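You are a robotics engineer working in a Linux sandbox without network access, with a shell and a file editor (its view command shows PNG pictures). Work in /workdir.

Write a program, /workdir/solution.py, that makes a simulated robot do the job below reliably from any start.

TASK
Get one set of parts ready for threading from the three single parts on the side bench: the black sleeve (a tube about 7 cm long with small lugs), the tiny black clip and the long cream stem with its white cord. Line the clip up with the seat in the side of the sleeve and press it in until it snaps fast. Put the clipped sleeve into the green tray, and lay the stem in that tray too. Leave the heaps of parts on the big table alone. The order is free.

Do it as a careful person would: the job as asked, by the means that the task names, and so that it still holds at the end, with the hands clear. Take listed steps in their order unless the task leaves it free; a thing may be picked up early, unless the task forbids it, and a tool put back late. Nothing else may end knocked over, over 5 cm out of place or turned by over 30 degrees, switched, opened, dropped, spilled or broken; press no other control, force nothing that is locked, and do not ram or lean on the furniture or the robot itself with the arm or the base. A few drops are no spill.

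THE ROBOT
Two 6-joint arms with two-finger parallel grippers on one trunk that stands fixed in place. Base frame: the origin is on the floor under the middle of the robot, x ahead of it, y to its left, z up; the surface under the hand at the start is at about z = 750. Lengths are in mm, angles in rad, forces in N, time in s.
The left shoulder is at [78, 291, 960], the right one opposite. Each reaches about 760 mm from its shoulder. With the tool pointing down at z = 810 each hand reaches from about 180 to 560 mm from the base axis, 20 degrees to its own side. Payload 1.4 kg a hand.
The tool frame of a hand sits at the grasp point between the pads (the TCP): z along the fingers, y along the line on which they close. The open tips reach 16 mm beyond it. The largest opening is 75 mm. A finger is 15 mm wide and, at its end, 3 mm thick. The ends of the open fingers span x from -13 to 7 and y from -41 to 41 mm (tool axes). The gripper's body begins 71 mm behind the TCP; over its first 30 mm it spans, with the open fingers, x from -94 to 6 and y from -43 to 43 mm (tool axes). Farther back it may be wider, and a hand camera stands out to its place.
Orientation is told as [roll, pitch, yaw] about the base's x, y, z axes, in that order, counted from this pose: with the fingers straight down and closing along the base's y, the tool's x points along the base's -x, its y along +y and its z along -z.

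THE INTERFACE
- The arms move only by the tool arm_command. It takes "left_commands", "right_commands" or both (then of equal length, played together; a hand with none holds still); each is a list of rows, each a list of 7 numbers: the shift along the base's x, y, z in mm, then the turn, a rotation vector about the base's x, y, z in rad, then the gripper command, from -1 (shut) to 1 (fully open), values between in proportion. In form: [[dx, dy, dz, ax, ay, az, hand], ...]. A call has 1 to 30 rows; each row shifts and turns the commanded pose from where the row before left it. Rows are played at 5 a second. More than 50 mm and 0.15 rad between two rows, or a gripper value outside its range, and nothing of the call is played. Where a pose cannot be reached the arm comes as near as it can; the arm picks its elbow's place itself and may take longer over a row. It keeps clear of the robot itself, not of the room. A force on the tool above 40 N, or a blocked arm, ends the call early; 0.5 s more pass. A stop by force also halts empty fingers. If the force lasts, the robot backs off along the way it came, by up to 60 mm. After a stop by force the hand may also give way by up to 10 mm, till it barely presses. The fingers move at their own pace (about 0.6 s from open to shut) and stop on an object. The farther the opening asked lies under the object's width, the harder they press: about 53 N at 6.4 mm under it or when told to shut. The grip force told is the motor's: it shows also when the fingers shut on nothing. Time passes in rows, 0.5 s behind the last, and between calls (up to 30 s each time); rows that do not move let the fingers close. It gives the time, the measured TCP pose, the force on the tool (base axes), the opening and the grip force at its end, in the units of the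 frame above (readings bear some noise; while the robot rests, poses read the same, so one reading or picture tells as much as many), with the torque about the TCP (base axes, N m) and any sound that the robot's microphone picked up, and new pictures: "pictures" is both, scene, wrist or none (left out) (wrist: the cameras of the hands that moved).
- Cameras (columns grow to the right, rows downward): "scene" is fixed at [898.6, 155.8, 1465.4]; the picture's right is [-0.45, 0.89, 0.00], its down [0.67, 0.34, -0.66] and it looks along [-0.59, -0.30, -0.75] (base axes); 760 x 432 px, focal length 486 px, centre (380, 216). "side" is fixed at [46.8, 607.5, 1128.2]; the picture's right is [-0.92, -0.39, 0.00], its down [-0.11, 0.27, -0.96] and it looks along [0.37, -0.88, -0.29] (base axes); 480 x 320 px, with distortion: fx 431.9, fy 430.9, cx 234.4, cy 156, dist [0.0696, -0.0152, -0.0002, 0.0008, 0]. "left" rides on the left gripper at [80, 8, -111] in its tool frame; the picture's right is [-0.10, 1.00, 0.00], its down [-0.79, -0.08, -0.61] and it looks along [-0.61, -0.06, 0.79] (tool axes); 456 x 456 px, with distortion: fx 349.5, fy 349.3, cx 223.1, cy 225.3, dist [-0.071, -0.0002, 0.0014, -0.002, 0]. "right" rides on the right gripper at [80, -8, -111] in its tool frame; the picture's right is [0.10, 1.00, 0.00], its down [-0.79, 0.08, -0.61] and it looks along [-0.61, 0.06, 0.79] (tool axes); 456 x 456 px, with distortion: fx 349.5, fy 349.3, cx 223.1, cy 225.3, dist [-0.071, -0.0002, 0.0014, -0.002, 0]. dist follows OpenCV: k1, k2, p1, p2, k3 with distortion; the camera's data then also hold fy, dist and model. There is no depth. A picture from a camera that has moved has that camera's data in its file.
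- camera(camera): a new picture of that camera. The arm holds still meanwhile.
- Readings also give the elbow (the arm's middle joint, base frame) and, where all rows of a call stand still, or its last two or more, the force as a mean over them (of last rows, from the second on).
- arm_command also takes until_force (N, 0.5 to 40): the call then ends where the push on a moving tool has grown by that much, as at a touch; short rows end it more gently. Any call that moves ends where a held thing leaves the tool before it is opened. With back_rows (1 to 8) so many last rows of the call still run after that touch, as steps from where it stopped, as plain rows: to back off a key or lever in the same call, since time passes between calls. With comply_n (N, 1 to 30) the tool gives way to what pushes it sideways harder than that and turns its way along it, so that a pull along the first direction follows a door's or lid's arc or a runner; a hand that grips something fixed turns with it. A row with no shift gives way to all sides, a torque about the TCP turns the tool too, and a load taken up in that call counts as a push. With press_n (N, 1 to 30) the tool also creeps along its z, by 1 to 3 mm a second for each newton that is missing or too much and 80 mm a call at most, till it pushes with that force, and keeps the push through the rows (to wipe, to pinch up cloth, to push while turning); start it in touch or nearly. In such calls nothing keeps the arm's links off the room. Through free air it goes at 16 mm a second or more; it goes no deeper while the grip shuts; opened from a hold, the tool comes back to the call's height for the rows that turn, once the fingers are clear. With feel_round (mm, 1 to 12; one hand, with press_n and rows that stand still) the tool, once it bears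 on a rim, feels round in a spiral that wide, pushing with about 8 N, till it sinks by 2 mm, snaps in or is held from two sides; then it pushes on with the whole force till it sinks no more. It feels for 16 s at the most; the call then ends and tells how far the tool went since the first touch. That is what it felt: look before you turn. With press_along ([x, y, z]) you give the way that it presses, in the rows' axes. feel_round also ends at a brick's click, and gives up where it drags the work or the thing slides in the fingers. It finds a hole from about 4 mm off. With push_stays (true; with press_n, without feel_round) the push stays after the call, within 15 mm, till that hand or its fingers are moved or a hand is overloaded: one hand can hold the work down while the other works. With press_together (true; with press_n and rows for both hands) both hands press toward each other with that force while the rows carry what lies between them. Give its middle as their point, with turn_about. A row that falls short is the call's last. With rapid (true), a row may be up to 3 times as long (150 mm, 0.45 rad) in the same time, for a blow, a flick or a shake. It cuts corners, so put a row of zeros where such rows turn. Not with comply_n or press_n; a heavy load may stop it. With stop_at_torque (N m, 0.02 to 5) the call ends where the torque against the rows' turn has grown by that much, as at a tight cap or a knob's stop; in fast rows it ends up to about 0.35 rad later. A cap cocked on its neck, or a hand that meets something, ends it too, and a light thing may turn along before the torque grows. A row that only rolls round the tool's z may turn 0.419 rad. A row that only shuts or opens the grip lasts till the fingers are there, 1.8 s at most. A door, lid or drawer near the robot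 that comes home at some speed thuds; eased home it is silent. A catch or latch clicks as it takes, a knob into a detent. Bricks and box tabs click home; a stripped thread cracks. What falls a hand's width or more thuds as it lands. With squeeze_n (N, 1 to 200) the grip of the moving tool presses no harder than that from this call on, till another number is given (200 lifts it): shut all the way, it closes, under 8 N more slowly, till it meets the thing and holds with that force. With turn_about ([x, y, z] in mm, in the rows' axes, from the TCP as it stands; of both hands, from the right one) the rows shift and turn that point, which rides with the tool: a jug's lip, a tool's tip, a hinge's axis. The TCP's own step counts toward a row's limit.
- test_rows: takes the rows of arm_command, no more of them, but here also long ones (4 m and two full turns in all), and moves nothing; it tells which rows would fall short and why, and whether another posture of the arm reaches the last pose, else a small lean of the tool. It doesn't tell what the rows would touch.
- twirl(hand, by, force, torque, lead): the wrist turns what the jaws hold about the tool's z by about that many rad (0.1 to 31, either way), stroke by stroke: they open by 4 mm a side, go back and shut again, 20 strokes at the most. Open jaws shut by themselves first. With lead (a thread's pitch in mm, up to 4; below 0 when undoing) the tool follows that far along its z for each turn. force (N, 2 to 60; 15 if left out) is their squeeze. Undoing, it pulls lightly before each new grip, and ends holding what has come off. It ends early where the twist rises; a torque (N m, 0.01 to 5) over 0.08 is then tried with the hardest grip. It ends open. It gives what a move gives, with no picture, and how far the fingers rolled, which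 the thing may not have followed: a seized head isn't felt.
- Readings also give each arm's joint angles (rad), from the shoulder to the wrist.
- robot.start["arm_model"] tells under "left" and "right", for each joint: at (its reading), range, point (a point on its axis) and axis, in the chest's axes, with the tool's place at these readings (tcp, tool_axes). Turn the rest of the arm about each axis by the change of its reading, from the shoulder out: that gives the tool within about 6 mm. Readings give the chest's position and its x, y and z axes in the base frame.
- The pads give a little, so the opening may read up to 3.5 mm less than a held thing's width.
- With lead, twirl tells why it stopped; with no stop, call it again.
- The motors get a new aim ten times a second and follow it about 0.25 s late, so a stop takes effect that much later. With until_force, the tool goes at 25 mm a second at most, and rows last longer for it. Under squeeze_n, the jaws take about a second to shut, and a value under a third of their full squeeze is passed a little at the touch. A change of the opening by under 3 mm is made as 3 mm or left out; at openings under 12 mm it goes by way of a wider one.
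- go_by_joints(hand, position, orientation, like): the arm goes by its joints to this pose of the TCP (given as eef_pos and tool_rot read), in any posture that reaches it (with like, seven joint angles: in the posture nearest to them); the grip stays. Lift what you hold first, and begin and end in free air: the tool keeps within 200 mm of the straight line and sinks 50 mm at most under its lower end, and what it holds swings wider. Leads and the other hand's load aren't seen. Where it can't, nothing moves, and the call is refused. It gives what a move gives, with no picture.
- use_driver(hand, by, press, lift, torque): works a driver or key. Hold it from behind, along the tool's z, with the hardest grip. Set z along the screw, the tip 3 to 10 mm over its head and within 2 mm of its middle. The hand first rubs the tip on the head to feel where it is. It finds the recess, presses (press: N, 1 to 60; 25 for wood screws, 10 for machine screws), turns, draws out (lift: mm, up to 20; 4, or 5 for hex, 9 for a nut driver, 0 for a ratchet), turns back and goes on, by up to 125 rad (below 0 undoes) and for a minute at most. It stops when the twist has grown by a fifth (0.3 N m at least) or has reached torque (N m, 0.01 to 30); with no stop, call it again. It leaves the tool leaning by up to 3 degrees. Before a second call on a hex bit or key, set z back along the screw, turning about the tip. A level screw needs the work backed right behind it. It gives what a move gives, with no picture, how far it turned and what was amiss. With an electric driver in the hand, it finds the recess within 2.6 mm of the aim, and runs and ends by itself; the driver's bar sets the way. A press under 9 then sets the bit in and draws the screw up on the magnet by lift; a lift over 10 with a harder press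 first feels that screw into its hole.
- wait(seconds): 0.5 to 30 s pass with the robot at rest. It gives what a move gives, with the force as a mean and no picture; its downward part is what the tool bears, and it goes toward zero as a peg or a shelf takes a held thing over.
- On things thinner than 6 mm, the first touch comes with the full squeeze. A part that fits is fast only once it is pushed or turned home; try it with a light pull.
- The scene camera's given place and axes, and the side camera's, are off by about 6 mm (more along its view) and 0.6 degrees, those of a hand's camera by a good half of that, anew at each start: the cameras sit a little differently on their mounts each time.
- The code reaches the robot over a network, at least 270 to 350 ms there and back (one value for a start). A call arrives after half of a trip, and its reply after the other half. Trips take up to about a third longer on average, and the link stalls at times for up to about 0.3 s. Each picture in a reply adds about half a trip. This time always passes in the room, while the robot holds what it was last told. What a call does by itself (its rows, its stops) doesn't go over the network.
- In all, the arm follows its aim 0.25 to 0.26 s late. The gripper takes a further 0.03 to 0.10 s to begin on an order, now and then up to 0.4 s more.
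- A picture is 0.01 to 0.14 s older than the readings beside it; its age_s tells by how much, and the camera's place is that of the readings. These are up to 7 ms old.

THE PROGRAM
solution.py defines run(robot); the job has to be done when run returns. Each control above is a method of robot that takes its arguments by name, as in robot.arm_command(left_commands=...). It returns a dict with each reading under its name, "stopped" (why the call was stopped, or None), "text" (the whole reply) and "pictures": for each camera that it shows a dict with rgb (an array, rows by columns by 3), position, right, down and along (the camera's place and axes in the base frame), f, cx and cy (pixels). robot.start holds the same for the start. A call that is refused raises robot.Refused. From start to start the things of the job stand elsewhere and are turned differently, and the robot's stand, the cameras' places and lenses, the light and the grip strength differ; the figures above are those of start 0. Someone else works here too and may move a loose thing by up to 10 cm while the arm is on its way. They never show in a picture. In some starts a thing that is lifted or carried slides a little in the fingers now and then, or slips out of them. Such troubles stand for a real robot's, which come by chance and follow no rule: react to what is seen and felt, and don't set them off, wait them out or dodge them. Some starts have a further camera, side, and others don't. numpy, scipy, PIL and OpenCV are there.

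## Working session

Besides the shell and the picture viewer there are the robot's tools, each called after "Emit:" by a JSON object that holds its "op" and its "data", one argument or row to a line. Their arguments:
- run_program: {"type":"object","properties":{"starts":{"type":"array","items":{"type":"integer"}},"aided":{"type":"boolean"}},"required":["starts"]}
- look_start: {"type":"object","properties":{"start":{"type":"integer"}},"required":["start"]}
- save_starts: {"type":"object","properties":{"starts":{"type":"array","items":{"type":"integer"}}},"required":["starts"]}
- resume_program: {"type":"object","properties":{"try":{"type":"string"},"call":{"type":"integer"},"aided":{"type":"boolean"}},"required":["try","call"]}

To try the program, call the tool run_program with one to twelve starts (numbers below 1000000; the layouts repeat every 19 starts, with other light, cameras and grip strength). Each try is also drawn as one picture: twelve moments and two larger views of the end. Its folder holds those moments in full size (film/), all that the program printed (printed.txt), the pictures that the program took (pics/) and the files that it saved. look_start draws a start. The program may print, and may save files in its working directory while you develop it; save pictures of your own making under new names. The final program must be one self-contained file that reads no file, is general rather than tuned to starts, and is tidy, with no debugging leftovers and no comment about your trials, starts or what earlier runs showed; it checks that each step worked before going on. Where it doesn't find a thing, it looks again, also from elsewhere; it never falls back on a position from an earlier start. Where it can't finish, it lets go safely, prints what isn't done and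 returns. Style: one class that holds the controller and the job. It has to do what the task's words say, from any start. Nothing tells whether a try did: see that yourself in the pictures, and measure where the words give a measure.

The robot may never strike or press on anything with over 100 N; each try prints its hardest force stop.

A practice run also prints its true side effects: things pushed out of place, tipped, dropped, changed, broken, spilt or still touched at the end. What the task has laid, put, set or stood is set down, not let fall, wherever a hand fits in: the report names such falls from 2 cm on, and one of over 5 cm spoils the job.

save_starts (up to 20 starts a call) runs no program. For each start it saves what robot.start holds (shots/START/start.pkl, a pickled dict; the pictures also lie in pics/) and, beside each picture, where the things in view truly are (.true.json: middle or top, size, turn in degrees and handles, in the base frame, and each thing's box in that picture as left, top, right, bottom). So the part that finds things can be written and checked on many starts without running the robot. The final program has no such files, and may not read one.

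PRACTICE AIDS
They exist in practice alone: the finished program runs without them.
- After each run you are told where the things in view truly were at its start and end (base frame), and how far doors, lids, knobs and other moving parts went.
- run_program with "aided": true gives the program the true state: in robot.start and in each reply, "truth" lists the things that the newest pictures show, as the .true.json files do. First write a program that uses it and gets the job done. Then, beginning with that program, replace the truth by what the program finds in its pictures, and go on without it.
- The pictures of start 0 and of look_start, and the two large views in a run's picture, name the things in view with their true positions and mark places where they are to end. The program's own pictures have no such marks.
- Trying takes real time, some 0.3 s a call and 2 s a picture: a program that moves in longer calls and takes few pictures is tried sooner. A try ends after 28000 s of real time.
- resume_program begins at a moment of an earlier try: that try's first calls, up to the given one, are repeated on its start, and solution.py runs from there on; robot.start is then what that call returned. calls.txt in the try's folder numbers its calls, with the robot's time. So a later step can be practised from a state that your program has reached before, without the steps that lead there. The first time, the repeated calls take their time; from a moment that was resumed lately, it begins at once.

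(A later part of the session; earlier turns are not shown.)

```bash
cd /workdir && cat src/geo.py && cat src/see.py | head -330
```

```text
"""Snap the clip into the sleeve, then lay the sleeve and the stem in the green tray.

Lengths are in mm, angles in rad. The pose of a thing is [x, y, z, roll, pitch, yaw] in the base
frame; its shape is a list of convex parts, each given by its corner points.
"""
import collections
import contextlib
import itertools
import re
from types import SimpleNamespace

import cv2
import numpy as np
from scipy.ndimage import map_coordinates
from scipy.optimize import least_squares
from scipy.spatial.transform import Rotation

TABLE = 750.0
UP = np.array([0.0, 0.0, 1.0])
FINGERS_DOWN = np.diag([-1.0, 1.0, -1.0])
HANDS = ("left", "right")
JOINTS = [0, 1, 3, 4, 5, 6]                      # the readings that belong to real joints
STIFFNESS = np.array([80e3, 80e3, 80e3, 10e3, 10e3, 10e3])    # N mm / rad
FULL_GAP = 75.0
CRUISE = 835.0                                   # fingertip height that clears the tray
PARK_HEIGHT = 940.0
TIP = np.array([1.4, 0.0, 16.0])                 # middle of the fingers' ends, tool frame
WRIST = np.array([-44.0, 0.0, -240.0])           # end of the forearm, tool frame
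MOTOR = np.array([-115.0, 0.0, -235.0])          # the wrist's motor, tool frame
BODY = np.array([-44.0, 0.0, -125.0])            # middle of the gripper's body, tool frame
CAMERA = np.array([80.0, 0.0, -111.0])
TRUNK_FRONT, TRUNK_TOP = 182.0, 885.0


# ---------------------------------------------------------------- geometry

def turn(vector):
    return Rotation.from_rotvec(vector).as_matrix()


def turn_between(start, end):
    return Rotation.from_matrix(end @ start.T).as_rotvec()


def heading(yaw):
    return np.array([np.cos(yaw), np.sin(yaw), 0.0])


def wrap(angle, period=2 * np.pi):
    return (angle + period / 2) % period - period / 2


def attitude(yaw, lean=(0, 0, 0)):
    """Tool axes: fingers down, turned by yaw, then leaned by a rotation vector."""
    return turn(lean) @ turn(yaw * UP) @ FINGERS_DOWN


def yaw_and_lean(axes):
    """The inverse of attitude."""
    axis = np.cross(UP, -axes[:, 2])
    lean = axis / np.sinc(np.arccos(np.clip(-axes[2, 2], -1, 1)) / np.pi)
    level = turn(-lean) @ axes
    return np.arctan2(-level[1, 0], -level[0, 0]), lean


def led(pose, lead):
    """A (position, axes) pair moved on by a shift and a turn."""
    return pose[0] + lead[:3], turn(lead[3:]) @ pose[1]


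def axes_of(pose):
    return Rotation.from_euler("xyz", pose[3:]).as_matrix()


def placed(parts, pose):
    axes = axes_of(pose)
    return [part @ axes.T + pose[:3] for part in parts]


def local(points, pose):
    return (points - pose[:3]) @ axes_of(pose)


def raised(pose, height):
    return pose + (0, 0, height, 0, 0, 0)


def carried(pose, old, new):
    """The pose that lies to a level thing at new as this one lies to it at old."""
    x, y, _ = new[:3] + axes_of(new) @ local(pose[:3], old)
    return np.r_[x, y, pose[2:5], pose[5] + new[5] - old[5]]


def box(xs, ys, zs):
    return np.array(list(itertools.product(xs, ys, zs)), float)


def tube(*rings):
    """A body round the x axis, from its (x, radius) rings."""
    a = np.linspace(0, 2 * np.pi, 36, endpoint=False)
    return np.vstack([np.c_[np.full(len(a), x), r * np.cos(a), r * np.sin(a)] for x, r in rings])


def rod(start, end, radius):
    directions = np.array([d / np.linalg.norm(d) for d in box(*[(-1, 0, 1)] * 3) if d.any()])
    return np.vstack([start + radius * directions, end + radius * directions])


def rounded_plate(half_x, half_y, radius, z):
    a = np.linspace(0, np.pi / 2, 5)
    corner = np.c_[half_x - radius + radius * np.cos(a), half_y - radius + radius * np.sin(a)]
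    ring = np.vstack([corner * signs for signs in itertools.product((1, -1), repeat=2)])
    return np.c_[ring, np.full(len(ring), z)]


def fingertips(gap):
    """The last 20 mm of both fingers, tool frame."""
    return [np.vstack([box((6.6, -3.85), (s * gap / 2, s * (gap / 2 + 2.8)), (16,)),
                       box((6.6, -24.9), (s * gap / 2, s * (gap / 2 + 6.3)), (-4,))]) for s in (-1, 1)]


def finger_roots(gap):
    """The rest of both fingers and the gripper's body, tool frame."""
    roots = [np.vstack([box((6.6, -25), (s * gap / 2, s * (gap / 2 + 6.3)), (-4,)),
                        box((6.6, -80), (s * gap / 2, s * (gap / 2 + 34)), (-60,))]) for s in (-1, 1)]
    return roots + [box((10, -94), (-75, 75), (-56, -75))]


def box_distance(points, pose, half):
    """How far points lie outside a level rectangle, seen from above; inside counts negative."""
    beyond = abs(local(points, pose)[..., :2]) - half
    return np.linalg.norm(np.maximum(beyond, 0), axis=-1) + np.minimum(beyond.max(-1), 0)


# ---------------------------------------------------------------- the things

SLEEVE = ([tube((-34, 8.4), (-6.65, 8.4)), tube((-6.65, 7.5), (15.2, 7.5)), tube((15.2, 7.5), (34, 7.7))]
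          + [tube((x - 0.8, 8.8), (x + 0.8, 8.8)) for x in (10.6, 15.2)]
          + [box((x - 0.8, x + 0.8), (-11.1, 11.1), (-2.2, 2.2)) for x in (-8.4, 10.6, 15.2)]
          + [box((-4, 8.1), (-4.2, 4.2), (0, 8.1))])
SLEEVE_RADIUS = 8.4
SEAT = np.array([2.0, 0.0, 6.8])                 # where the loose clip's foot rests on the sleeve
CLIP = [box((-6, 6), (-4, 4), (-2.5, 2.5))]
CLIP_HEIGHT = 5.0
CLIP_FOOT = 2.0                                  # how far the held clip stands out of the fingers
BLUR_DEPTH = 2.0                                 # blur shrinks a dark figure, so it seems this much lower
TRAY_HALF = np.array([170.0, 100.0])
TRAY_HEIGHT = 45.0
TRAY_FLOOR = 2.5
TRAY = [np.vstack([rounded_plate(174.7, 104.7, 19, z) for z in (42, TRAY_HEIGHT)]),
        np.vstack([rounded_plate(170, 100, 16, 42), rounded_plate(166.5, 96.5, 14.5, 0)])]
STEM_RADIUS = 3.5
SHAFT_LENGTH = 202.0                             # the stem's cream part
STEM_LENGTH = 225.0                              # from the head's end to the end of the white tip
CORD_FREE = 1045.0                               # height of the stem's head at which the cord clears the tray
EASY_REACH = 600.0                               # how far from a shoulder the tray is still easy to fill
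CRAMPED = 800.0                                  # cost from which on a pose is shunned
UNSEEN = 0.1                                     # chance that ground out of the picture is taken

# A grip is [x, y, z, lean, yaw] in the axes of the thing; grips and resting places carry a cost.
LEANS = (0.0, 0.17, -0.17, 0.35, -0.35, 0.5, -0.5)
FLIPS = (0.0, np.pi)
TRAY_GRIPS = ([(1.5 * abs(x) + 400 * abs(lean), np.array([x, side * 98.5, 24, lean, flip]))
               for x in range(-140, 141, 20) for side in (-1, 1) for lean in LEANS for flip in FLIPS]
              + [(150 + 1.5 * abs(y), np.array([side * 168.5, y, 24, 0, np.pi / 2 + flip]))
                 for y in (-30, 0, 30) for side in (-1, 1) for flip in FLIPS])
STEM_GRIPS = [(0.2 * abs(x - 80) + 300 * abs(lean), np.array([x, 0, -3, lean, flip]))
              for x in range(50, 171, 15) for lean in LEANS for flip in FLIPS]
SLEEVE_GRIPS = [(500 * abs(lean), np.array([-23 - 3.4 * np.cos(flip), 0, -6, lean, flip]))
                for lean in LEANS for flip in FLIPS]


def in_hand(pose, grip):
    """The hand's pose for a grip on a thing."""
    axes = axes_of(pose)
    return pose[:3] + axes @ grip[:3], axes @ turn(grip[4] * UP) @ attitude(0, (0, -grip[3], 0))


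def clears_trunk(tip, axes):
    x, _, z = ((np.vstack([CAMERA, box((6, -94), (-50, 50), (-71,))]) - TIP) @ axes.T + tip).T
    return ((x > TRUNK_FRONT) | (z > TRUNK_TOP)).all()


def clears_tray(tip, axes, tray):
    """Whether the hand in this pose stays off the tray's walls, with its fingers a little open."""
    for part in fingertips(30) + finger_roots(30):
        corners = (part - TIP) @ axes.T + tip
        points = np.linspace(corners[:, None], corners[None], 9).reshape(-1, 3)
        distance = box_distance(points[points[:, 2] < TABLE + TRAY_HEIGHT + 8], tray, TRAY_HALF)
        if not ((distance > 10).all() or (distance < -18).all()):
            return False
    return True


def in_tray(tray, x, y, z, roll, yaw):
    return np.r_[tray[:3] + axes_of(tray) @ (x, y, z + TRAY_FLOOR), roll, 0, tray[5] + yaw]


def stem_rests(tray):
    """Poses for the stem along the tray, with room for the cord in front of its head."""
    return [(0.3 * abs(y) + 300 * abs(roll), in_tray(tray, -92 * np.cos(flip), y, STEM_RADIUS, roll, flip))
            for y in (-55, -30, 30, 55) for flip in FLIPS for roll in LEANS]


def sleeve_rests(tray):
    """Poses for the sleeve on the tray's floor."""
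    rests = [(300 * abs(roll), in_tray(tray, x, y, SLEEVE_RADIUS, roll, yaw))
             for x in range(-130, 131, 26) for y in range(-60, 61, 20)
             for yaw in np.arange(8) * np.pi / 4 for roll in LEANS]
    return [(cost, rest) for cost, rest in rests
            if box_distance(stretch(rest, -36, 36), tray, TRAY_HALF).max() < -35]


def stretch(pose, start, end):
    """Points along the x axis of a thing."""
    return pose[:3] + np.outer(np.linspace(start, end, 15), heading(pose[5]))


def stem_pose(ends):
    """The stem's pose: at the end of its head, with x along the shaft."""
    dx, dy, _ = ends[1] - ends[0]
    return np.r_[ends[0, :2], TABLE + STEM_RADIUS, 0, 0, np.arctan2(dy, dx)]


def end_for_end(stem):
    return stem + np.r_[SHAFT_LENGTH * heading(stem[5]), 0, 0, np.pi]


# ---------------------------------------------------------------- pictures

def make_view(picture):
    """A picture with its camera model and the colour measures that tell the things apart."""
    u, _, vt = np.linalg.svd(np.array([picture["right"], picture["down"], picture["along"]], float).T)
    matrix = np.array([[picture["f"], 0, picture["cx"]],
                       [0, picture.get("fy", picture["f"]), picture["cy"]], [0, 0, 1]], float)
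    rgb = cv2.GaussianBlur(np.asarray(picture["rgb"], np.float32), (0, 0), 0.6)
    r, g, b = np.log(cv2.GaussianBlur(rgb, (0, 0), 0.8) + 8).transpose(2, 0, 1)
    return SimpleNamespace(
        eye=np.array(picture["position"], float), axes=u @ vt, matrix=matrix,
        lens=np.array(picture.get("dist", [0] * 5), float), size=np.array(rgb.shape[1::-1]), hidden=[],
        rgb=rgb, warm=rgb @ np.float32([1, 0.2, -0.35]), orange=rgb @ np.float32([1, 0, -0.8]),
        bright=g, yellow=2 * g - r - b, green=(g - r > 0.12) & (g - b > 0.05),
        wood=(r - g > np.clip(0.4 * np.percentile(r - g, 85), 0.04, 0.12)) & (g - b > 0.08))


def project(view, points):
    q = (np.atleast_2d(points) - view.eye) @ view.axes
    x, y = (q[:, :2] / np.maximum(q[:, 2:], 5)).T.clip(-1.5, 1.5)
    k1, k2, p1, p2, k3 = view.lens
    r = x * x + y * y
    bent = np.c_[x * k + 2 * p1 * x * y + p2 * (r + 2 * x * x), y * k + p1 * (r + 2 * y * y) + 2 * p2 * x * y]
    return bent * np.diag(view.matrix)[:2] + view.matrix[:2, 2]


def on_plane(view, pixels, z):
    flat = cv2.undistortPoints(np.array(pixels, float).reshape(-1, 1, 2), view.matrix, view.lens)[:, 0]
    rays = np.c_[flat, np.ones(len(flat))] @ view.axes.T
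    return view.eye + rays * ((z - view.eye[2]) / np.minimum(rays[:, 2:], -1e-3))


def silhouette(view, parts):
    mask = np.zeros(view.size[::-1], np.uint8)
    for part in parts:
        cv2.fillConvexPoly(mask, cv2.convexHull(project(view, part).round().astype(np.int32)), 1)
    return mask


def disc(diameter):
    return cv2.getStructuringElement(cv2.MORPH_ELLIPSE, (int(diameter) | 1,) * 2)


def grown(mask, pixels):
    return cv2.dilate(mask.astype(np.uint8), disc(2 * pixels + 1)) > 0


def pixels_per_mm(view):
    return view.matrix[0, 0] / max(view.eye[2] - TABLE, 100)


def patches(view, mask, z, ground, whole=False):
    """The mask's connected patches that have the ground round them, measured on a level plane."""
    count, labels, stats, _ = cv2.connectedComponentsWithStats(mask.astype(np.uint8))
    for k in range(1, count):
        left, top, width, height, area = stats[k]
        if area < 5 or (whole and min(left, top, *(view.size - (left + width, top + height))) < 2):
            continue
        window = np.s_[max(top - 8, 0):top + height + 8, max(left - 8, 0):left + width + 8]
        own = labels[window] == k
        ring = grown(own, 6) & ~grown(own, 3)
        if ground[window][ring].mean() < 0.55:
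            continue
        rows, columns = np.nonzero(labels == k)
        points = on_plane(view, np.c_[columns, rows], z)
        spread, directions = np.linalg.eigh(np.cov(points[:, :2].T))
        yield SimpleNamespace(
            points=points, middle=points.mean(0), yaw=np.arctan2(directions[1, 1], directions[0, 1]),
            length=np.sqrt(12 * spread[1]), width=np.sqrt(12 * max(spread[0], 0)), pixels=(rows, columns))


def find_black_parts(view):
    """Poses at which the picture may show the sleeve and the clip, the likeliest first."""
    shade = view.orange / np.maximum(
        cv2.morphologyEx(view.orange, cv2.MORPH_CLOSE, disc(34 * pixels_per_mm(view))), 10)
    mask = (shade < 0.58) & ~grown(silhouette(view, view.hidden) | view.green, 2)
    found = {"sleeve": [], "clip": []}
    for patch in patches(view, mask, TABLE + 5, view.wood, whole=True):
        for name, length, width, z in (("sleeve", 72, 20, SLEEVE_RADIUS), ("clip", 12, 8.5, CLIP_HEIGHT / 2)):
            misfit = (np.hypot(np.log(patch.length / length), 0.7 * np.log((patch.width + 1) / (width + 1)))
                      + 0.5 * shade[patch.pixels].min())
            if misfit < (0.45 if name == "sleeve" else 0.8):
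                middle = on_plane(view, project(view, patch.middle), TABLE + z)[0]
                found[name].append((misfit, np.r_[middle, 0, 0, patch.yaw]))
    return {name: [pose for _, pose in sorted(hits, key=lambda hit: hit[0])] for name, hits in found.items()}


def sample(view, image, points):
    """The image's values where the picture shows these points; zero beyond its edges."""
    pixels = project(view, points.reshape(-1, 3))
    return map_coordinates(image, pixels.T[::-1], float, order=1).reshape(points.shape[:-1])


def cream_stretches(view):
    """The two ends of each straight cream-coloured stretch on the wood, the longest first."""
    scale = pixels_per_mm(view)
    bright, yellow, blue = (
        cv2.morphologyEx(cv2.GaussianBlur(image, (0, 0), max(0.5, scale)), cv2.MORPH_TOPHAT, disc(22 * scale))
        for image in (view.bright, view.yellow, np.log(view.rgb[..., 2] + 8)))
    glare = cv2.morphologyEx(np.uint8((view.rgb[..., 1] > 238) & (blue > 0.1)), cv2.MORPH_OPEN, disc(4 * scale + 1))
    mask = ((bright > 0.17) & (yellow > 0.045) | (glare > 0)) & ~grown(silhouette(view, view.hidden) | view.green, 2)
    stretches = []
    for patch in sorted(patches(view, mask, TABLE + STEM_RADIUS, view.wood), key=lambda patch: -patch.length):
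        if 35 < patch.length < 260 and patch.width < min(18, patch.length / 3):
            along = (patch.points - patch.middle) @ heading(patch.yaw)
            stretches.append(patch.middle + np.outer([along.min(), along.max()], heading(patch.yaw)))
    return stretches


def breadth(view, pose, start, end):
    """A measure of how broad the bright thing is that lies along this part of the pose's x axis."""
    across = np.outer(np.linspace(-12, 12, 49), heading(pose[5] + np.pi / 2))
    profile = sample(view, view.rgb[..., 1], stretch(pose, start, end)[:, None] + across).mean(0)
    return np.maximum(profile / max(profile[:3].mean(), profile[-3:].mean(), 1) - 1, 0).sum() + 1e-6


def find_stems(view):
    """Poses at which the picture may show the stem; one of its ends has to lie in the open.

    The head is broader than the shaft and ends in the thin cord; the other end goes on in the white tip.
    """
    lit = cv2.morphologyEx(view.bright, cv2.MORPH_CLOSE, disc(22 * pixels_per_mm(view)))
    open_ground = (lit > np.percentile(view.bright, 75) - 0.9) & ~grown(silhouette(view, view.hidden) | view.green, 2)
    stems = []
    for ends in cream_stretches(view):
        shaft, verdicts = min(np.linalg.norm(ends[1] - ends[0]) - 25, 35), []
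        for pose in (stem_pose(ends), stem_pose(ends[::-1])):
            if sample(view, open_ground, stretch(pose, -13, 0)).min() > 0.5:
                step = breadth(view, pose, 3, 22) - breadth(view, pose, -18, -5)
                headness = np.clip(step / breadth(view, pose, shaft, shaft + 20) - 0.62, -0.4, 0.5)
                verdicts.append((abs(headness), pose if headness > 0 else end_for_end(pose)))
        if verdicts:
            stems.append(max(verdicts, key=lambda verdict: verdict[0])[1])
    return stems


def fit_tray(view, patch, guesses):
    """Fit the tray to a green patch, from the first of the guesses that cover it best; gives its pose or None."""
    shown = silhouette(view, view.hidden) == 0

    def overlap(pose):
        covered = silhouette(view, placed(TRAY, pose)) > 0
        return np.count_nonzero(covered & patch & shown) / max(np.count_nonzero((covered | patch) & shown), 1)

    image = 200 - 160 * cv2.GaussianBlur(view.green.astype(np.float32), (0, 0), 1.0)
    overlaps = np.array([overlap(guess) for guess in guesses])
    guess = guesses[np.argmax(overlaps > overlaps.max() - 0.012)]
    pose, share = fit_outline(view, image, lambda pose: placed(TRAY, pose), guess, (8, 8, 3, 0, 0, 0.1), 25, step=4)
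    return pose if share > 0.3 and overlap(pose) > 0.65 else None


def find_trays(view):
    """The pose of the tray in a list, if the picture shows at least one end of it."""
    mask = cv2.morphologyEx(view.green.astype(np.uint8), cv2.MORPH_OPEN, disc(5))
    _, labels, stats, _ = cv2.connectedComponentsWithStats(mask)
    for k in 1 + np.argsort(-stats[1:, cv2.CC_STAT_AREA])[:2]:
        points, guesses = on_plane(view, np.argwhere(labels == k)[::7, ::-1], TABLE + TRAY_HEIGHT)[:, :2], []
        for yaw in np.arange(0, np.pi, np.pi / 24):
            axes = turn(yaw * UP)[:2, :2]
            low, high = (points @ axes).min(0) + TRAY_HALF + 5, (points @ axes).max(0) - TRAY_HALF - 5
            guesses += [np.r_[axes @ middle, TABLE + 2, 0, 0, yaw] for middle in itertools.product(*zip(low, high))]
        if (pose := fit_tray(view, labels == k, guesses)) is not None:
            return [pose]
    return []


def refit_tray(view, tray):
    """The tray's pose as a hand's picture of its nearest walls shows it, or None."""
    shifts = sorted(box(*[range(-36, 37, 9)] * 2, (0,)) @ axes_of(tray).T, key=np.linalg.norm)
    return fit_tray(view, view.green, [tray + np.r_[shift, 0, 0, 0] for shift in shifts])


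def tray_is_at(view, pose):
    """Whether the picture shows next to no green outside this pose of the tray, and no wood inside it."""
    figure, margin = silhouette(view, placed(TRAY, pose)) > 0, 14 * pixels_per_mm(view)
    brown = view.wood & (view.orange > 0.5 * view.rgb[..., 0])
    wrong = (view.green & ~grown(figure, margin)) | (brown & ~grown(~figure, margin))
    wrong = cv2.morphologyEx(wrong.astype(np.uint8), cv2.MORPH_OPEN, disc(5))
    return wrong.sum() <= 0.03 * figure.sum()


def thin_and_white(view):
    blue = view.rgb[..., 2]
    return cv2.morphologyEx(blue, cv2.MORPH_TOPHAT, disc(7)) > 0.17 * blue


def clutter(view):
    """Where the picture shows something other than wood or the tray, the thin white cord included."""
    return grown((thin_and_white(view) | ~view.wood) & ~grown(view.green, 3), 4)


def cord_hangs_out(view, tray):
    """Whether the picture shows a thin white line that runs from the tray out over the wood."""
    dark = view.bright < np.percentile(view.bright, 75) - 0.9
    mask = thin_and_white(view) & ~grown(silhouette(view, view.hidden + placed(TRAY, tray)) | dark, 3)
    return any(patch.length > 35 and box_distance(patch.points, tray, TRAY_HALF).max() < 220
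               and box_distance(patch.points, tray, TRAY_HALF).min() < 70
               for patch in patches(view, grown(mask, 1), TABLE, view.wood))


def tray_contents(view):
    """The names of the things that the picture shows with the tray's green round them."""
    green = cv2.morphologyEx(view.green.astype(np.uint8), cv2.MORPH_OPEN, disc(5))
    if not green.any():
        return set()
    red, shade, _ = (view.rgb / np.median(view.rgb[view.green], 0)).transpose(2, 0, 1)
    inside = cv2.morphologyEx(green, cv2.MORPH_CLOSE, disc(30 * pixels_per_mm(view))) > 0
    inside &= ~view.green & ~grown(silhouette(view, view.hidden), 3)
    names = set()
    for name, mask, length, width in (("sleeve", shade < 0.6, 40, 10), ("stem", red > 1.35, 60, 4)):
        for patch in patches(view, grown(mask & inside, 1), TABLE + 6, view.green):
            if patch.length > length and patch.width > width:
                names.add(name)
    return names


def grain(view):
    """The fine pattern of the wood, and where the picture shows it well."""
    level = np.log(view.rgb.sum(2) + 20)
    pattern = level - cv2.GaussianBlur(level, (0, 0), 5)
    usable = ~grown(~view.wood | (silhouette(view, view.hidden) > 0), 12)
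    return (128 + 1200 * pattern).clip(0, 255).astype(np.uint8), usable


def fit_tilt(first, second):
    """The turn that sets two views right, from how the table's grain moves between them, or None."""
    (pattern, usable), (other, other_usable) = grain(first), grain(second)
    rows, columns = np.indices(pattern.shape)
    ground = on_plane(first, np.c_[columns.ravel(), rows.ravel()], TABLE)
    lookup = project(second, ground).astype(np.float32).reshape(*pattern.shape, 2)
    usable &= cv2.remap(other_usable.astype(np.uint8), lookup, None, cv2.INTER_NEAREST) > 0
    usable &= np.linalg.norm(ground - first.eye, axis=1).reshape(pattern.shape) < 2 * (first.eye[2] - TABLE)
    other = cv2.remap(other, lookup, None, cv2.INTER_LINEAR)
    marks = cv2.goodFeaturesToTrack(pattern, 400, 0.002, 9, blockSize=9,
                                    mask=cv2.erode(usable.astype(np.uint8), disc(21), borderValue=0))
    if marks is None:
        return None
    there = cv2.calcOpticalFlowPyrLK(pattern, other, marks, None, winSize=(25, 25), maxLevel=2)[0]
    back = cv2.calcOpticalFlowPyrLK(other, pattern, there, None, winSize=(25, 25), maxLevel=2)[0]
    sure = np.linalg.norm(back - marks, axis=2)[:, 0] < 0.5
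    if sure.sum() < 25:
        return None
    rays = on_plane(first, marks[sure], TABLE) - first.eye
    pixels = project(second, on_plane(first, there[sure], TABLE))
    spread = np.array([0.08, 0.08, 8, 0.01, 0.01, 0.01, 0.07, 0.07, 0.07])

    def misfit(values):
        x = values * spread
        normal = turn((x[0], x[1], 0)) @ UP
        points = rays * ((TABLE + x[2] - first.eye[2]) / (rays @ normal))[:, None]
        moved = (points - turn(x[6:]) @ (second.eye - first.eye)) @ turn(x[3:6]) + second.eye
        return np.r_[(project(second, moved) - pixels).ravel(), 0.3 * values]

    fit = least_squares(misfit, np.zeros(9), loss="soft_l1", f_scale=1)
    fit = least_squares(misfit, fit.x, loss="cauchy", f_scale=0.3)
    if (np.hypot(*fit.fun[:-9].reshape(-1, 2).T) < 0.7).sum() < 25:
        return None
    return -(fit.x * spread)[[0, 1, 8]]


def outside(polygon, pixels):
    """How far each pixel lies outside a convex polygon."""
    edges = np.roll(polygon, -1, 0) - polygon
    normals = np.c_[edges[:, 1], -edges[:, 0]] / np.maximum(np.hypot(*edges.T), 1e-9)[:, None]
    return (pixels @ normals.T - (normals * polygon).sum(1)).max(1)


def outline(view, parts, step):
    """Visible samples of the parts' common outline: two corner numbers, a blend and the normal."""
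    pixels = [project(view, part) for part in parts]
    hulls = [cv2.convexHull(p.astype(np.float32), returnPoints=False)[:, 0] for p in pixels]
    polygons = [p[hull] for p, hull in zip(pixels, hulls)]
    covers = [cv2.convexHull(project(view, part).astype(np.float32))[:, 0] for part in view.hidden]
    samples, first = [], 0
    for polygon, hull, part in zip(polygons, hulls, parts):
        edges = np.roll(polygon, -1, 0) - polygon
        lengths = np.hypot(*edges.T)
        marks = np.r_[0, np.cumsum(lengths)]
        arc = np.arange(step / 2, marks[-1], step)
        i = np.searchsorted(marks, arc) - 1
        blend = (arc - marks[i]) / lengths[i]
        at = polygon[i] + edges[i] * blend[:, None]
        normals = np.c_[edges[i, 1], -edges[i, 0]] / lengths[i, None]
        seen = ((at > 4) & (at < view.size - 5)).all(1)
        for other in polygons:
            if other is not polygon:
                seen &= (outside(other, at) > 0) & (outside(other, at + 2 * normals) > 0.5)
        for cover in covers:
            seen &= (outside(cover, at) > 2.5) & (outside(cover, at + 3 * normals) > 2.5)
        samples.append(np.c_[first + hull[i], first + np.roll(hull, -1)[i], blend, normals][seen])
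        first += len(part)
    samples = np.vstack(samples)
    return samples[:, 0].astype(int), samples[:, 1].astype(int), samples[:, 2:3], samples[:, 3:]


def nearest_edges(image, at, normals, reach):
    """Distance along each normal to the best dark-to-bright edge, and that edge's strength."""
    steps = np.arange(-reach - 1, reach + 1.01, 0.5)
    profile = 0
    for side in (-0.7, 0, 0.7):
        p = (at + side * normals[:, ::-1] * (-1, 1))[:, None] + steps[:, None] * normals[:, None]
        profile = profile + map_coordinates(image, [p[..., 1], p[..., 0]], order=1, mode="nearest") / 3
    slope, steps = profile[:, 2:] - profile[:, :-2], steps[1:-1]
    merit = slope / np.sqrt(np.maximum(profile[:, 1:-1], 0) + 40) * np.exp(-0.3 * (steps / reach) ** 2)
    i = np.argmax(merit[:, 1:-1], 1) + 1
    before, peak, after = (slope[np.arange(len(at)), i + k] for k in (-1, 0, 1))
    between = 0.5 * (before - after) / np.minimum(before - 2 * peak + after, -1e-6)
    return steps[i] + 0.5 * between.clip(-1, 1), peak


def fit_outline(view, image, shape, guess, spread, reach, step=1.5, keep=None):
    """Fit the parameters of shape to a dark figure's edges; gives them and the share that fits.

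    spread is how far each parameter may be off the guess, reach how many pixels the outline may be.
    """
    guess, spread = np.array(guess, float), np.array(spread, float)
    free, x = np.nonzero(spread)[0], guess.copy()
    for radius in [r for r in (40, 25, 16, 12, 8, 5, 3, 2, 2) if r <= reach]:
        a, b, blend, normals = outline(view, shape(x), step)

        def pixels(values):
            corners = np.vstack(shape(values))
            return project(view, corners[a] * (1 - blend) + corners[b] * blend)

        if len(a) and keep:
            kept = keep(pixels(x))
            a, b, blend, normals = a[kept], b[kept], blend[kept], normals[kept]
```

```bash
cd /workdir && sed -n '330,$p' src/see.py; sed -n '325,372p' src/see.py | head -0; tail -n 48 src/see.py >/dev/null; cat src/ctl.py
```

```text
            a, b, blend, normals = a[kept], b[kept], blend[kept], normals[kept]
        if len(a) < 8:
            return guess, 0.0
        at = pixels(x)
        gaps, strength = nearest_edges(image, at, normals, radius)
        trust = ((strength - 2) / 8).clip(0, 1)
        slopes = np.array([((pixels(x + 1e-3 * np.diag(spread)[j]) - at) * normals).sum(1) * 1e3 for j in free]).T
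        move = np.zeros(len(free))
        for softness in (radius, radius / 2, radius / 3, max(radius / 5, 0.5), max(radius / 5, 0.5)):
            weight = 1.5 * trust / (1 + ((gaps - slopes @ move) / softness) ** 2) ** 2
            move = np.linalg.solve(slopes.T @ (slopes * weight[:, None]) + np.eye(len(free)),
                                   slopes.T @ (weight * gaps) - (x - guess)[free] / spread[free])
        x[free] += move * spread[free]
    return x, float(np.mean((abs(gaps - slopes @ move) < 1) * trust))


def fit_part(view, name, guess, reach):
    """Fit the sleeve or the clip as it lies; gives its pose and a score that is above 1 for a fair fit.

    White highlights on the sleeve are dimmed first. The clip is too small to tell its own height.
    """
    if name == "clip":
        pose, share = fit_outline(view, view.warm, lambda pose: placed(CLIP, pose), guess,
                                  (10, 10, 0, 0, 0, 0.2), reach)
        return pose, share / 0.22
    matte = np.minimum(view.warm, 1.3 * view.orange * view.warm[view.wood].sum() / max(view.orange[view.wood].sum(), 1))
    pose, share = fit_outline(view, matte, lambda pose: placed(SLEEVE, pose), guess, (10, 10, 3, 0.05, 0, 0.2), reach)
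    pose[:3] += (view.eye - pose[:3]) * BLUR_DEPTH / (view.eye[2] - pose[2])
    return pose, share / 0.55


def dark_stretch(view, origin, direction, reach):
    """Where along a line the wood is hidden by something: from and to, counted from origin."""
    steps = np.arange(-reach, reach, 0.1)
    profile = sample(view, view.orange, origin + np.outer(steps, direction))
    slope = profile[8:] - profile[:-8]
    return steps[4 + slope.argmin()], steps[4 + slope.argmax()]


def near_tips(pixels):
    return pixels[:, 1] < pixels[:, 1].min() + 38


# ---------------------------------------------------------------- the robot and its job

Plan = collections.namedtuple("Plan", "cost grip rest")
Sighting = collections.namedtuple("Sighting", "name outlook x y")


class Setback(Exception):
    """A step did not work out; the job lets go, looks again and tries anew."""


class OutOfReach(Setback):
    """The arm fell short; its next plan leaves more reach to spare."""


class Job:
    """Drives the two arms, one at a time, through the job.

    Places are those of the point between the fingertips; axes are the tool's true axes.
    """

    def __init__(self, robot):
        self.robot = robot
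        self.state = robot.start
        self.sounds = []
        self.arms = []
        for name in HANDS:
            self.arm = self.describe_arm(name, robot.start["arm_model"][name])
            self.arm.aim = self.read_pose()
            self.arms.append(self.arm)
        self.view = None
        self.scene_drop = 0.0
        self.sightings = {}
        self.mistakes = set()
        self.tray = None
        self.tray_home = None
        self.stowed = set()
        self.stem_in_tray = None

    # ------------------------------------------------------------ readings and kinematics

    def describe_arm(self, name, model):
        chest = np.array(self.state["chest position"], float)
        chest_axes = np.array(self.state["chest axes"], float)
        hinges = np.array(model["axis"], float)[JOINTS] @ chest_axes
        u, _, vt = np.linalg.svd((np.array(model["tool_axes"], float) @ chest_axes).T)
        return SimpleNamespace(
            name=name, zero=np.array(model["at"])[JOINTS], limits=np.array(model["range"])[JOINTS],
            pivots=np.array(model["point"])[JOINTS] @ chest_axes + chest,
            hinges=hinges / np.linalg.norm(hinges, axis=1)[:, None],
            tcp=np.array(model["tcp"]) @ chest_axes + chest, tool=u @ vt,
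            grip=1.0, caution=0.0, lead=np.zeros(6), rising=np.zeros(6),
            tilt=np.zeros(3), fingers=np.zeros(3), measured_at=None, taken_at=None)

    @contextlib.contextmanager
    def using(self, arm):
        """Work with this arm for a while, then go on with the present one."""
        present, self.arm = self.arm, arm
        yield
        self.arm = present

    def reading(self, name):
        return np.array(self.state[f"{self.arm.name}_{name}"], float)

    def read_pose(self):
        return self.reading("eef_pos"), axes_of(np.r_[0, 0, 0, self.reading("tool_rot")]) @ FINGERS_DOWN

    def bearing(self, point):
        x, y, _ = point - self.arm.pivots[0]
        return np.arctan2(y, x)

    def tilt_at(self, point):
        """The turn from the tool's axes as read to its true axes; it goes round with the shoulder."""
        return turn(turn(self.bearing(point) * UP) @ self.arm.tilt)

    def pose(self):
        tcp, axes = self.read_pose()
        axes = self.tilt_at(tcp) @ axes
        return tcp + axes @ (TIP + self.arm.fingers), axes

    def as_read(self, tip, axes):
        tcp = tip - axes @ (TIP + self.arm.fingers)
        return tcp, self.tilt_at(tcp).T @ axes

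    def kinematics(self, angles):
        """The TCP, the tool's axes and the Jacobian at these joint angles."""
        arm, rotation, shift, joints = self.arm, np.eye(3), np.zeros(3), []
        for pivot, hinge, own in zip(arm.pivots, arm.hinges, turn(arm.hinges * (angles - arm.zero)[:, None])):
            joints.append((rotation @ pivot + shift, rotation @ hinge))
            shift = shift + rotation @ (pivot - own @ pivot)
            rotation = rotation @ own
        tcp = rotation @ arm.tcp + shift
        pivots, hinges = np.transpose(joints, (1, 0, 2))
        return tcp, rotation @ arm.tool, np.c_[np.cross(hinges, tcp - pivots), hinges].T

    def reaches(self, tip, axes, spare=10):
        """Whether the arm can take this pose, with some reach and joint travel to spare."""
        arm = self.arm
        tcp, axes = self.as_read(tip + (spare + arm.caution) * heading(self.bearing(tip)), axes)
        swing, roll = self.bearing(tcp), wrap(yaw_and_lean(axes)[0] - self.bearing(tcp))
        angles = np.r_[swing * arm.hinges[0, 2], 0.6, 1.5, 1.0, np.pi / 2, roll * arm.hinges[5, 2]]
        for _ in range(25):
            at, now, jacobian = self.kinematics(angles)
            step = np.linalg.lstsq(jacobian, np.r_[tcp - at, turn_between(now, axes)], rcond=1e-7)[0]
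            if abs(step).max() < 1e-3:
                return bool((angles > arm.limits[:, 0] + 0.05).all() and (angles < arm.limits[:, 1] - 0.05).all())
            angles += step * min(1, 0.4 / abs(step).max())
        return False

    def leaned(self, pose, grip):
        """The hand's pose for holding a thing in the air: leaned outward about it, or lower, as reach demands."""
        tip, axes = in_hand(pose, grip)
        for drop, angle in itertools.product((0, 40, 80, 120), np.arange(0, 1.25, 0.1)):
            lean = turn(angle * heading(self.bearing(tip) - np.pi / 2))
            hand = pose[:3] + lean @ (tip - pose[:3]) - drop * UP, lean @ axes
            if hand[0][2] > min(tip[2], CRUISE) - 1 and self.reaches(*hand, 25):
                return hand
        raise OutOfReach("the arm cannot lift so high")

    # ------------------------------------------------------------ motion

    def play(self, path, **options):
        """Lead the commanded pose through the (TCP, axes) of path, one row for each."""
        arm, rows = self.arm, []
        for tcp, axes in path:
            shift, spin = np.round(tcp - arm.aim[0], 1), np.round(turn_between(arm.aim[1], axes), 3)
            arm.aim = arm.aim[0] + shift, turn(spin) @ arm.aim[1]
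            rows.append(np.r_[shift, spin, arm.grip].tolist())
        for first in range(0, len(rows), 30):
            self.state = self.robot.arm_command(**{f"{arm.name}_commands": rows[first:first + 30]}, **options)
            self.sounds += re.findall(r"heard: (.*)", self.state["text"])
            if self.state["stopped"] or "out of reach" in self.state["text"]:
                arm.aim = self.read_pose()
                if self.state["stopped"]:
                    raise Setback(self.state["stopped"])
                raise OutOfReach(f"the {arm.name} arm fell short")

    def lead(self):
        """How far the command is ahead of the tool: a shift and a turn."""
        (tcp, axes), aim = self.read_pose(), self.arm.aim
        return np.r_[aim[0] - tcp, turn_between(axes, aim[1])]

    def aim_for(self, tip, axes, lead):
        return led(self.as_read(tip, axes), lead)

    def line(self, start, end, step):
        """Even rows from one commanded pose to another, turning the way that the wrist can."""
        ends = []
        for tcp, axes in (start, end):
            yaw, lean = yaw_and_lean(axes)
            ends.append(np.r_[tcp, self.bearing(tcp) + wrap(yaw - self.bearing(tcp)), lean])
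        change = ends[1] - ends[0]
        count = int(max(np.linalg.norm(change[:3]) / step, (abs(change[3]) + np.linalg.norm(change[4:])) / 0.12)) + 1
        return [(p[:3], attitude(p[3], p[4:])) for p in np.linspace(*ends, count + 1)[1:]]

    def move(self, tip, axes=None, step=25, free=True, tolerance=None):
        """Go straight to a pose; with a tolerance, correct till the fingertips are that near."""
        axes = self.pose()[1] if axes is None else axes
        for _ in range(4):
            self.play(self.line(self.arm.aim, self.aim_for(tip, axes, self.arm.lead), step))
            if free:
                self.arm.lead = self.lead()
            if tolerance is None or np.linalg.norm(self.pose()[0] - tip) < tolerance:
                break

    def travel(self, tip, axes, height=CRUISE, tolerance=6):
        """Go to a pose by way of a safe height."""
        here = self.pose()[0]
        height = max(height, min(here[2], tip[2]))
        if here[2] < height - 8:
            self.move(np.r_[here[:2], height])
        if tip[2] < height - 8:
            self.move(np.r_[tip[:2], height], axes, step=35)
        self.move(tip, axes, step=35, tolerance=tolerance)

    def hold(self, lead):
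        """Bring the command to this lead over the tool, which friction keeps where it is."""
        self.play(self.line(self.arm.aim, led(self.read_pose(), lead), 12))

    def rise(self, height):
        """Lift straight off: all joints are first brought to the verge of moving."""
        tcp, axes = led(self.read_pose(), self.arm.rising)
        self.play(self.line(self.arm.aim, (tcp, axes), 25) + self.line((tcp, axes), (tcp + height * UP, axes), 8))
        self.arm.lead = self.arm.rising = self.lead()

    def stroke(self, shift, axes):
        """Rise and come straight down again, to end shifted by this much and turned to these axes.

        Small moves stick in the joints; strokes that all run alike end where they are aimed.
        """
        end = self.arm.aim[0] + shift
        askew = turn_between(self.pose()[1], axes)
        turned = turn(askew * (abs(askew) > (0.015, 0.015, 0.03))) @ self.arm.aim[1]
        self.rise(15)
        aside = (end + 25 * UP + 8 * heading(self.bearing(end) + np.pi / 2), turned)
        self.play(self.line(self.arm.aim, aside, 25) + [aside]
                  + [(end + height * UP, turned) for height in (25, 25, 19, 14, 10, 7, 4.5, 2.5, 1, 0)])

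    def touch_down(self, floor):
        """Lower the hand till it, or what it holds, meets a floor at about this fingertip height."""
        tip, axes = self.pose()
        for depth in range(6, 40, 6):
            self.move(np.r_[tip[:2], floor - depth], axes, step=4, free=False)
            if self.pose()[0][2] > floor - depth + 4:
                return self.hold(self.arm.lead)
        raise Setback("the hand felt no floor")

    def set_gap(self, gap):
        grip = round(min(2 * gap / FULL_GAP - 1, 1), 3)
        if grip != self.arm.grip:
            self.arm.grip = grip
            self.play([self.arm.aim] * 4)

    def park(self):
        """Put the arm beside the work, where it hides nothing."""
        tip = np.r_[self.arm.pivots[0][:2], PARK_HEIGHT] + (150, 0, 0)
        if np.linalg.norm(self.pose()[0] - tip) > 40:
            self.travel(tip, attitude(0), tolerance=None)

    # ------------------------------------------------------------ looking

    def hand_parts(self):
        (tip, axes), gap = self.pose(), self.reading("finger_gap")
        return [(part - TIP) @ axes.T + tip for part in fingertips(gap) + finger_roots(gap)]

    def look(self):
        """A picture from the hand's camera, placed truly and with the fingers marked as hiding."""
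        view = make_view(self.robot.camera(camera=self.arm.name)["pictures"][self.arm.name])
        tcp = self.reading("eef_pos")
        tilt = self.tilt_at(tcp)
        view.eye, view.axes, view.hidden = tcp + tilt @ (view.eye - tcp), tilt @ view.axes, self.hand_parts()
        return view

    def overview(self):
        """A picture from the scene camera, with both arms marked as hiding."""
        view = make_view(self.robot.camera(camera="scene")["pictures"]["scene"])
        view.eye -= self.scene_drop * UP
        for arm in self.arms:
            with self.using(arm):
                (tip, axes), elbow = self.pose(), self.reading("elbow")
                wrist, motor, body, camera = (np.array([WRIST, MOTOR, BODY, CAMERA]) - TIP) @ axes.T + tip
                view.hidden += self.hand_parts() + [
                    rod(arm.pivots[1], elbow, 60), rod(elbow, wrist, 60), rod(wrist, motor, 65),
                    rod(wrist, body, 70), rod(body, camera, 30)]
        return view

    def fit_fingers(self, view):
        """How far the fingertips are off their supposed place in the picture just taken, and how sure that is."""
        (tip, axes), shape = self.pose(), fingertips(self.reading("finger_gap"))
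        bare = SimpleNamespace(**{**vars(view), "hidden": []})
        return fit_outline(bare, view.warm, lambda offset: [(part - TIP + offset) @ axes.T + tip for part in shape],
                           np.zeros(3), (3, 3, 3), 16, keep=near_tips)

    def measure_hand(self):
        """Over bare wood, with open fingers: find the hand's true tilt and its fingertips in the picture."""
        (tip, axes), views, fits = self.pose(), [], []
        for way in (None, axes[:, 1], axes[:, 0]):
            if way is not None:
                self.move(tip - way * np.copysign(40, way @ heading(self.bearing(tip))), axes)
            views.append(self.look())
            fits.append(self.fit_fingers(views[-1]))
        tilts = [tilt for pair in itertools.combinations(views, 2) if (tilt := fit_tilt(*pair)) is not None]
        offset, share = max(fits, key=lambda fit: fit[1])
        if tilts:
            self.arm.tilt = self.arm.tilt + turn(-self.bearing(tip) * UP) @ np.mean(tilts, 0)
        if share > 0.7:
            self.arm.fingers = self.arm.fingers + offset
        if tilts and share > 0.7:
            self.arm.measured_at = tip
        self.log("hand", np.degrees(tilts), np.degrees(self.arm.tilt), offset, share if share > 0.7 else 0.0)
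        self.move(tip, axes)
```

```bash
cd /workdir && sed -n '1,270p' src/job.py
```

```text
    def log(self, *a, **k):
        pass

    def outlooks(self):
        """Pictures of the bench: first the scene camera's, then the hands' from above."""
        for self.arm in self.arms:
            self.park()
        yield self.overview()
        for self.arm in self.arms:
            inward = -np.sign(self.arm.pivots[0][1])
            for swing in (1.0, 0.5, 0.0):
                tip = np.r_[self.arm.pivots[0][:2], PARK_HEIGHT] + 340 * heading(inward * swing)
                self.travel(tip, attitude(inward * swing), tolerance=None)
                self.set_gap(FULL_GAP)
                yield self.look()
            self.park()

    def distance(self, pose):
        return min(np.linalg.norm(pose[:2] - arm.pivots[0][:2]) for arm in self.arms)

    def search(self, name, find):
        """The first pose that find gives within reach, but for sightings that proved wrong before."""
        for number, self.view in enumerate(self.outlooks()):
            for pose in [pose for pose in find(self.view) if self.distance(pose) < 780 and pose[0] > 190][:2]:
                self.sightings[name] = Sighting(name, number, *np.round(pose[:2] / 20))
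                if self.sightings[name] not in self.mistakes:
                    self.log("search", name, number, pose)
                    return pose
            if name in tray_contents(self.view) and self.sightings.get(name) not in self.mistakes:
                self.stowed.add(name)
                raise Setback(f"the {name} already lies in the tray")
        self.mistakes.clear()
        raise Setback(f"the {name} is nowhere to be seen")

    @contextlib.contextmanager
    def verifying(self, name):
        """Go after the last sighting of a thing; it counts as a mistake unless that works out."""
        self.mistakes.add(self.sightings[name])
        yield
        self.mistakes.remove(self.sightings[name])

    def search_part(self, name):
        return self.search(name, lambda view: find_black_parts(view)[name])

    def recognise(self, view, name, expected):
        """The pose of the sleeve or the clip in a hand's picture, or None."""
        guesses = sorted(find_black_parts(view)[name], key=lambda pose: np.linalg.norm(pose[:2] - expected[:2]))
        turns, reach = ((0, np.pi), 16) if name == "sleeve" else (np.arange(4) * np.pi / 4, 5)
        for guess in guesses[:3] + [expected]:
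            pose, score = max((fit_part(view, name, guess + (0, 0, 0, 0, 0, angle), reach) for angle in turns),
                              key=lambda fit: fit[1])
            self.log("recognise", name, pose=pose, score=score, view=view)
            if score > 1 and np.linalg.norm(pose[:2] - expected[:2]) < 150:
                return pose
        return None

    def track(self, view, name, pose):
        """Fit a thing anew that was seen close by a moment ago."""
        near, wide = (fit_part(view, name, pose, reach) for reach in (8, 16))
        pose, score = wide if wide[1] > 1.1 * near[1] else near
        self.log("track", name, pose=pose, score=score, view=view)
        if score < 1:
            raise Setback(f"the {name} has gone from its place")
        return pose

    def hover(self, place, axes):
        """With open fingers, get a picture of a place from above; the hand is measured on the way."""
        above = np.r_[place[:2], CRUISE] + 8 * axes[:, 0]
        for _ in range(12):
            if not self.reaches(above, axes, 20):
                above -= 10 * heading(self.bearing(above))
        self.travel(above, axes)
        self.set_gap(FULL_GAP)
        if self.arm.measured_at is None or np.linalg.norm(above - self.arm.measured_at) > 160:
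            self.measure_hand()
        return self.look()

    def locate(self, name, guess):
        """Go and look where the sleeve or the clip is thought to lie; gives its pose as the hand sees it."""
        axes = self.grip_for(guess)[1]
        if axes is None or name == "clip":
            axes = attitude(self.bearing(guess[:3]))
        with self.verifying(name):
            pose = self.recognise(self.hover(guess, axes), name, guess)
            if pose is None:
                raise Setback(f"the {name} is not where it seemed to be")
        return pose

    # ------------------------------------------------------------ choosing poses

    def strain(self, tip, axes):
        """A cost for how far the arm has to stretch and twist to take a pose."""
        twist = abs(wrap(np.arctan2(-axes[1, 0], -axes[0, 0]) - self.bearing(tip)))
        stretched = np.linalg.norm(tip + axes @ (WRIST - TIP) - self.arm.pivots[1])
        return max(stretched, 300) + 4 * max(stretched - 470, 0) + 30 * twist + 2000 * max(twist - 1.8, 0)

    def grip_for(self, pose):
        """The cost and the axes of the arm's best upright pose along the sleeve or the clip."""
        tip, options = pose[:3], []
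        for axes in (attitude(pose[5]), attitude(pose[5] + np.pi)):
            if self.reaches(tip, axes) and self.reaches(tip + 35 * UP, axes):
                clear = clears_trunk(tip - 20 * UP, axes) and clears_tray(tip, axes, self.tray)
                options.append((self.strain(tip, axes) + CRAMPED * (not clear), axes))
        return min(options, key=lambda option: option[0], default=(np.inf, None))

    def plan_carry(self, pose, grips, rests, tray=None):
        """The arm's best way to take a thing to one of the rests.

        The hand has to stay off the walls of the tray, if its pose is given.
        """
        def feasible(options):
            rated = [(cost, self.strain(*in_hand(at, grip)), grip, at) for cost, grip, at in options]
            for cost, strain, grip, at in sorted(rated, key=lambda option: option[0] + option[1]):
                tip, axes = in_hand(at, grip)
                if (strain < CRAMPED and clears_trunk(tip, axes) and (tray is None or clears_tray(tip, axes, tray))
                        and self.reaches(tip + 55 * UP, axes) and self.reaches(tip, axes)):
                    yield cost + strain, grip, at

        plans = []
        for cost, grip, _ in itertools.islice(feasible((cost, grip, pose) for cost, grip in grips), 40):
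            plans += itertools.islice(feasible((cost + more, grip, rest) for more, rest in rests), 1)
        return Plan(*min(plans, key=lambda plan: plan[0], default=(np.inf, None, None)))

    def choose_arm(self, cost):
        """Take the arm for which the cost is least, and park the other."""
        costs = [cost() for self.arm in self.arms]
        best = int(np.argmin(costs))
        if np.isinf(costs[best]):
            self.set_caution(-5)
            raise Setback("neither arm can reach")
        self.arm = self.arms[1 - best]
        self.park()
        self.arm = self.arms[best]

    def set_caution(self, caution):
        for arm in self.arms:
            arm.caution = caution

    def along(self, pose):
        """Upright axes along a thing, turned as little as possible from the present ones."""
        yaw = yaw_and_lean(self.pose()[1])[0]
        return attitude(yaw + wrap(pose[5] - yaw, np.pi))

    # ------------------------------------------------------------ taking and setting down

    def holds(self):
        return self.arm.grip == -1 and self.reading("finger_gap") > 1.8

    def clasp(self, name, least, most):
        """Shut the fingers and check that they hold something of the right width."""
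        self.arm.taken_at = self.pose()
        self.set_gap(0)
        self.log("clasp", name, self.reading("finger_gap"), self.arm.taken_at[0])
        if not least < self.reading("finger_gap") < most:
            raise Setback(f"the fingers missed the {name}")

    def set_down(self, tip, axes, gap):
        """Lower what the hand holds till it rests, let go and lift the hand clear."""
        self.move(tip + 14 * UP, axes, step=8, tolerance=5)
        if not self.holds():
            raise Setback("the fingers have lost their load")
        self.touch_down(tip[2])
        self.set_gap(gap)
        self.rise(25)
        self.move(np.r_[tip[:2], CRUISE - 20], axes)

    def let_go(self):
        """After a setback: put back what the hand holds, or else just open it, and lift it clear."""
        def put_back():
            tip, axes = self.arm.taken_at
            self.travel(tip + 14 * UP, axes, max(tip[2] + 25, min(self.pose()[0][2], CRUISE)))
            self.set_down(tip, axes, 30)

        def put_down():
            self.touch_down(min(self.pose()[0][2], TABLE + 30))

        def withdraw():
            self.set_gap(max(self.reading("finger_gap"), 30))
            self.move(self.pose()[0] + 45 * UP)

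        for step in (put_back, put_down, withdraw):
            if step is withdraw or self.holds():
                with contextlib.suppress(Setback, self.robot.Refused):
                    step()

    # ------------------------------------------------------------ tray and stem

    def check_tray(self):
        if not tray_is_at(self.overview(), self.tray):
            raise Setback("the tray has been moved")

    def carry_tray(self, goals):
        """Lift the tray by its wall and set it down at the best of the goals."""
        self.choose_arm(lambda: self.plan_carry(self.tray, TRAY_GRIPS, goals).cost)
        _, grip, goal = self.plan_carry(self.tray, TRAY_GRIPS, goals)
        view = self.hover(*in_hand(self.tray, grip))
        self.check_tray()
        seen = refit_tray(view, self.tray)
        if seen is None:
            raise Setback("the hand does not see the tray's wall")
        self.log("tray", grip, seen - self.tray, goal - self.tray)
        seen[2] = TABLE
        tip, axes = in_hand(seen, grip)
        self.set_gap(45)
        self.move(tip + 35 * UP, axes, step=12, tolerance=4)
        self.move(tip, axes, step=10, tolerance=4)
        self.clasp("tray", 1.8, 9)
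        if self.tray_home is None:
            self.tray_home = self.tray
        self.move(tip + 22 * UP, axes, step=6, tolerance=5)
        tip, axes = in_hand(seen + goal - self.tray, grip)
        self.move(tip + 22 * UP, axes, step=10)
        self.set_down(tip, axes, 45)

    def places_aside(self, stem):
        """Places on bare wood, with their costs, where the tray frees the stem and can take it."""
        floor = np.array(list(itertools.product(range(-175, 176, 5), range(-105, 106, 5), [0])), float)
        taken, places = clutter(self.view) - UNSEEN, []
        for shift in itertools.product(range(-180, 181, 20), repeat=2):
            goal = self.tray + np.r_[shift, 0, 0, 0, 0]
            if box_distance(stretch(stem, 0, STEM_LENGTH), goal, TRAY_HALF).min() > 30:
                points = placed([floor], goal)[0]
                points = points[box_distance(points, self.tray, TRAY_HALF) > 12]
                places.append((3 * np.hypot(*shift) + 3 * (sample(self.view, taken, points) + UNSEEN).sum()
                               + 8 * max(self.distance(goal) - 520, 0), goal))
        return [(cost + min(self.plan_stem(stem, goal).cost for self.arm in self.arms) / 4, goal)
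                for cost, goal in sorted(places, key=lambda place: place[0])[:6]]

    def plan_stem(self, stem, tray):
        return self.plan_carry(stem, STEM_GRIPS, stem_rests(tray), tray)

    def stow_stem(self):
        """Lay the stem in the tray; if the tray stands on it or too far off, that is moved first."""
        stem = self.search("stem", find_stems)
        if (box_distance(stretch(stem, -20, STEM_LENGTH), self.tray, TRAY_HALF).min() < 12
                or self.distance(self.tray) > EASY_REACH
                or all(np.isinf(self.plan_stem(stem, self.tray).cost) for self.arm in self.arms)):
            return self.carry_tray(self.places_aside(stem))
        self.choose_arm(lambda: self.plan_stem(stem, self.tray).cost)
        axes = attitude(stem[5] + self.plan_stem(stem, self.tray).grip[4])
        with self.verifying("stem"):
            stems = find_stems(self.hover(max(stretch(stem, 15, 200), key=lambda point: point @ axes[:, 0]), axes))
            self.log("stem", *stems)
            if not stems:
                raise Setback("the stem is not where it seemed to be")
        stem = stems[0] if np.cos(stems[0][5] - stem[5]) > 0 else end_for_end(stems[0])
        _, grip, rest = self.plan_stem(stem, self.tray)
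        if grip is None:
            raise OutOfReach("the stem is out of reach")
        self.log("stem plan", grip, rest)
        self.take_stem(stem, grip)
        self.lay_stem(stem, rest, grip)

    def take_stem(self, stem, grip):
        tip, axes = in_hand(stem, grip)
        self.set_gap(34)
        self.travel(tip + 30 * UP, axes, CRUISE - 20)
        for seen in map(stem_pose, cream_stretches(self.look())):
            aside, askew = local(tip, seen)[1], wrap(seen[5] - stem[5], np.pi)
            if abs(aside) < 25 and abs(askew) < 0.25:
                break
        else:
            raise Setback("the stem has gone from its place")
        tip, axes = tip - aside * axes_of(seen)[:, 1], turn(askew * UP) @ axes
        self.move(tip + 14 * UP, axes, step=8, tolerance=5)
        self.touch_down(TABLE)
        self.clasp("stem", 3.5, 13)

    def lay_stem(self, stem, rest, grip):
```

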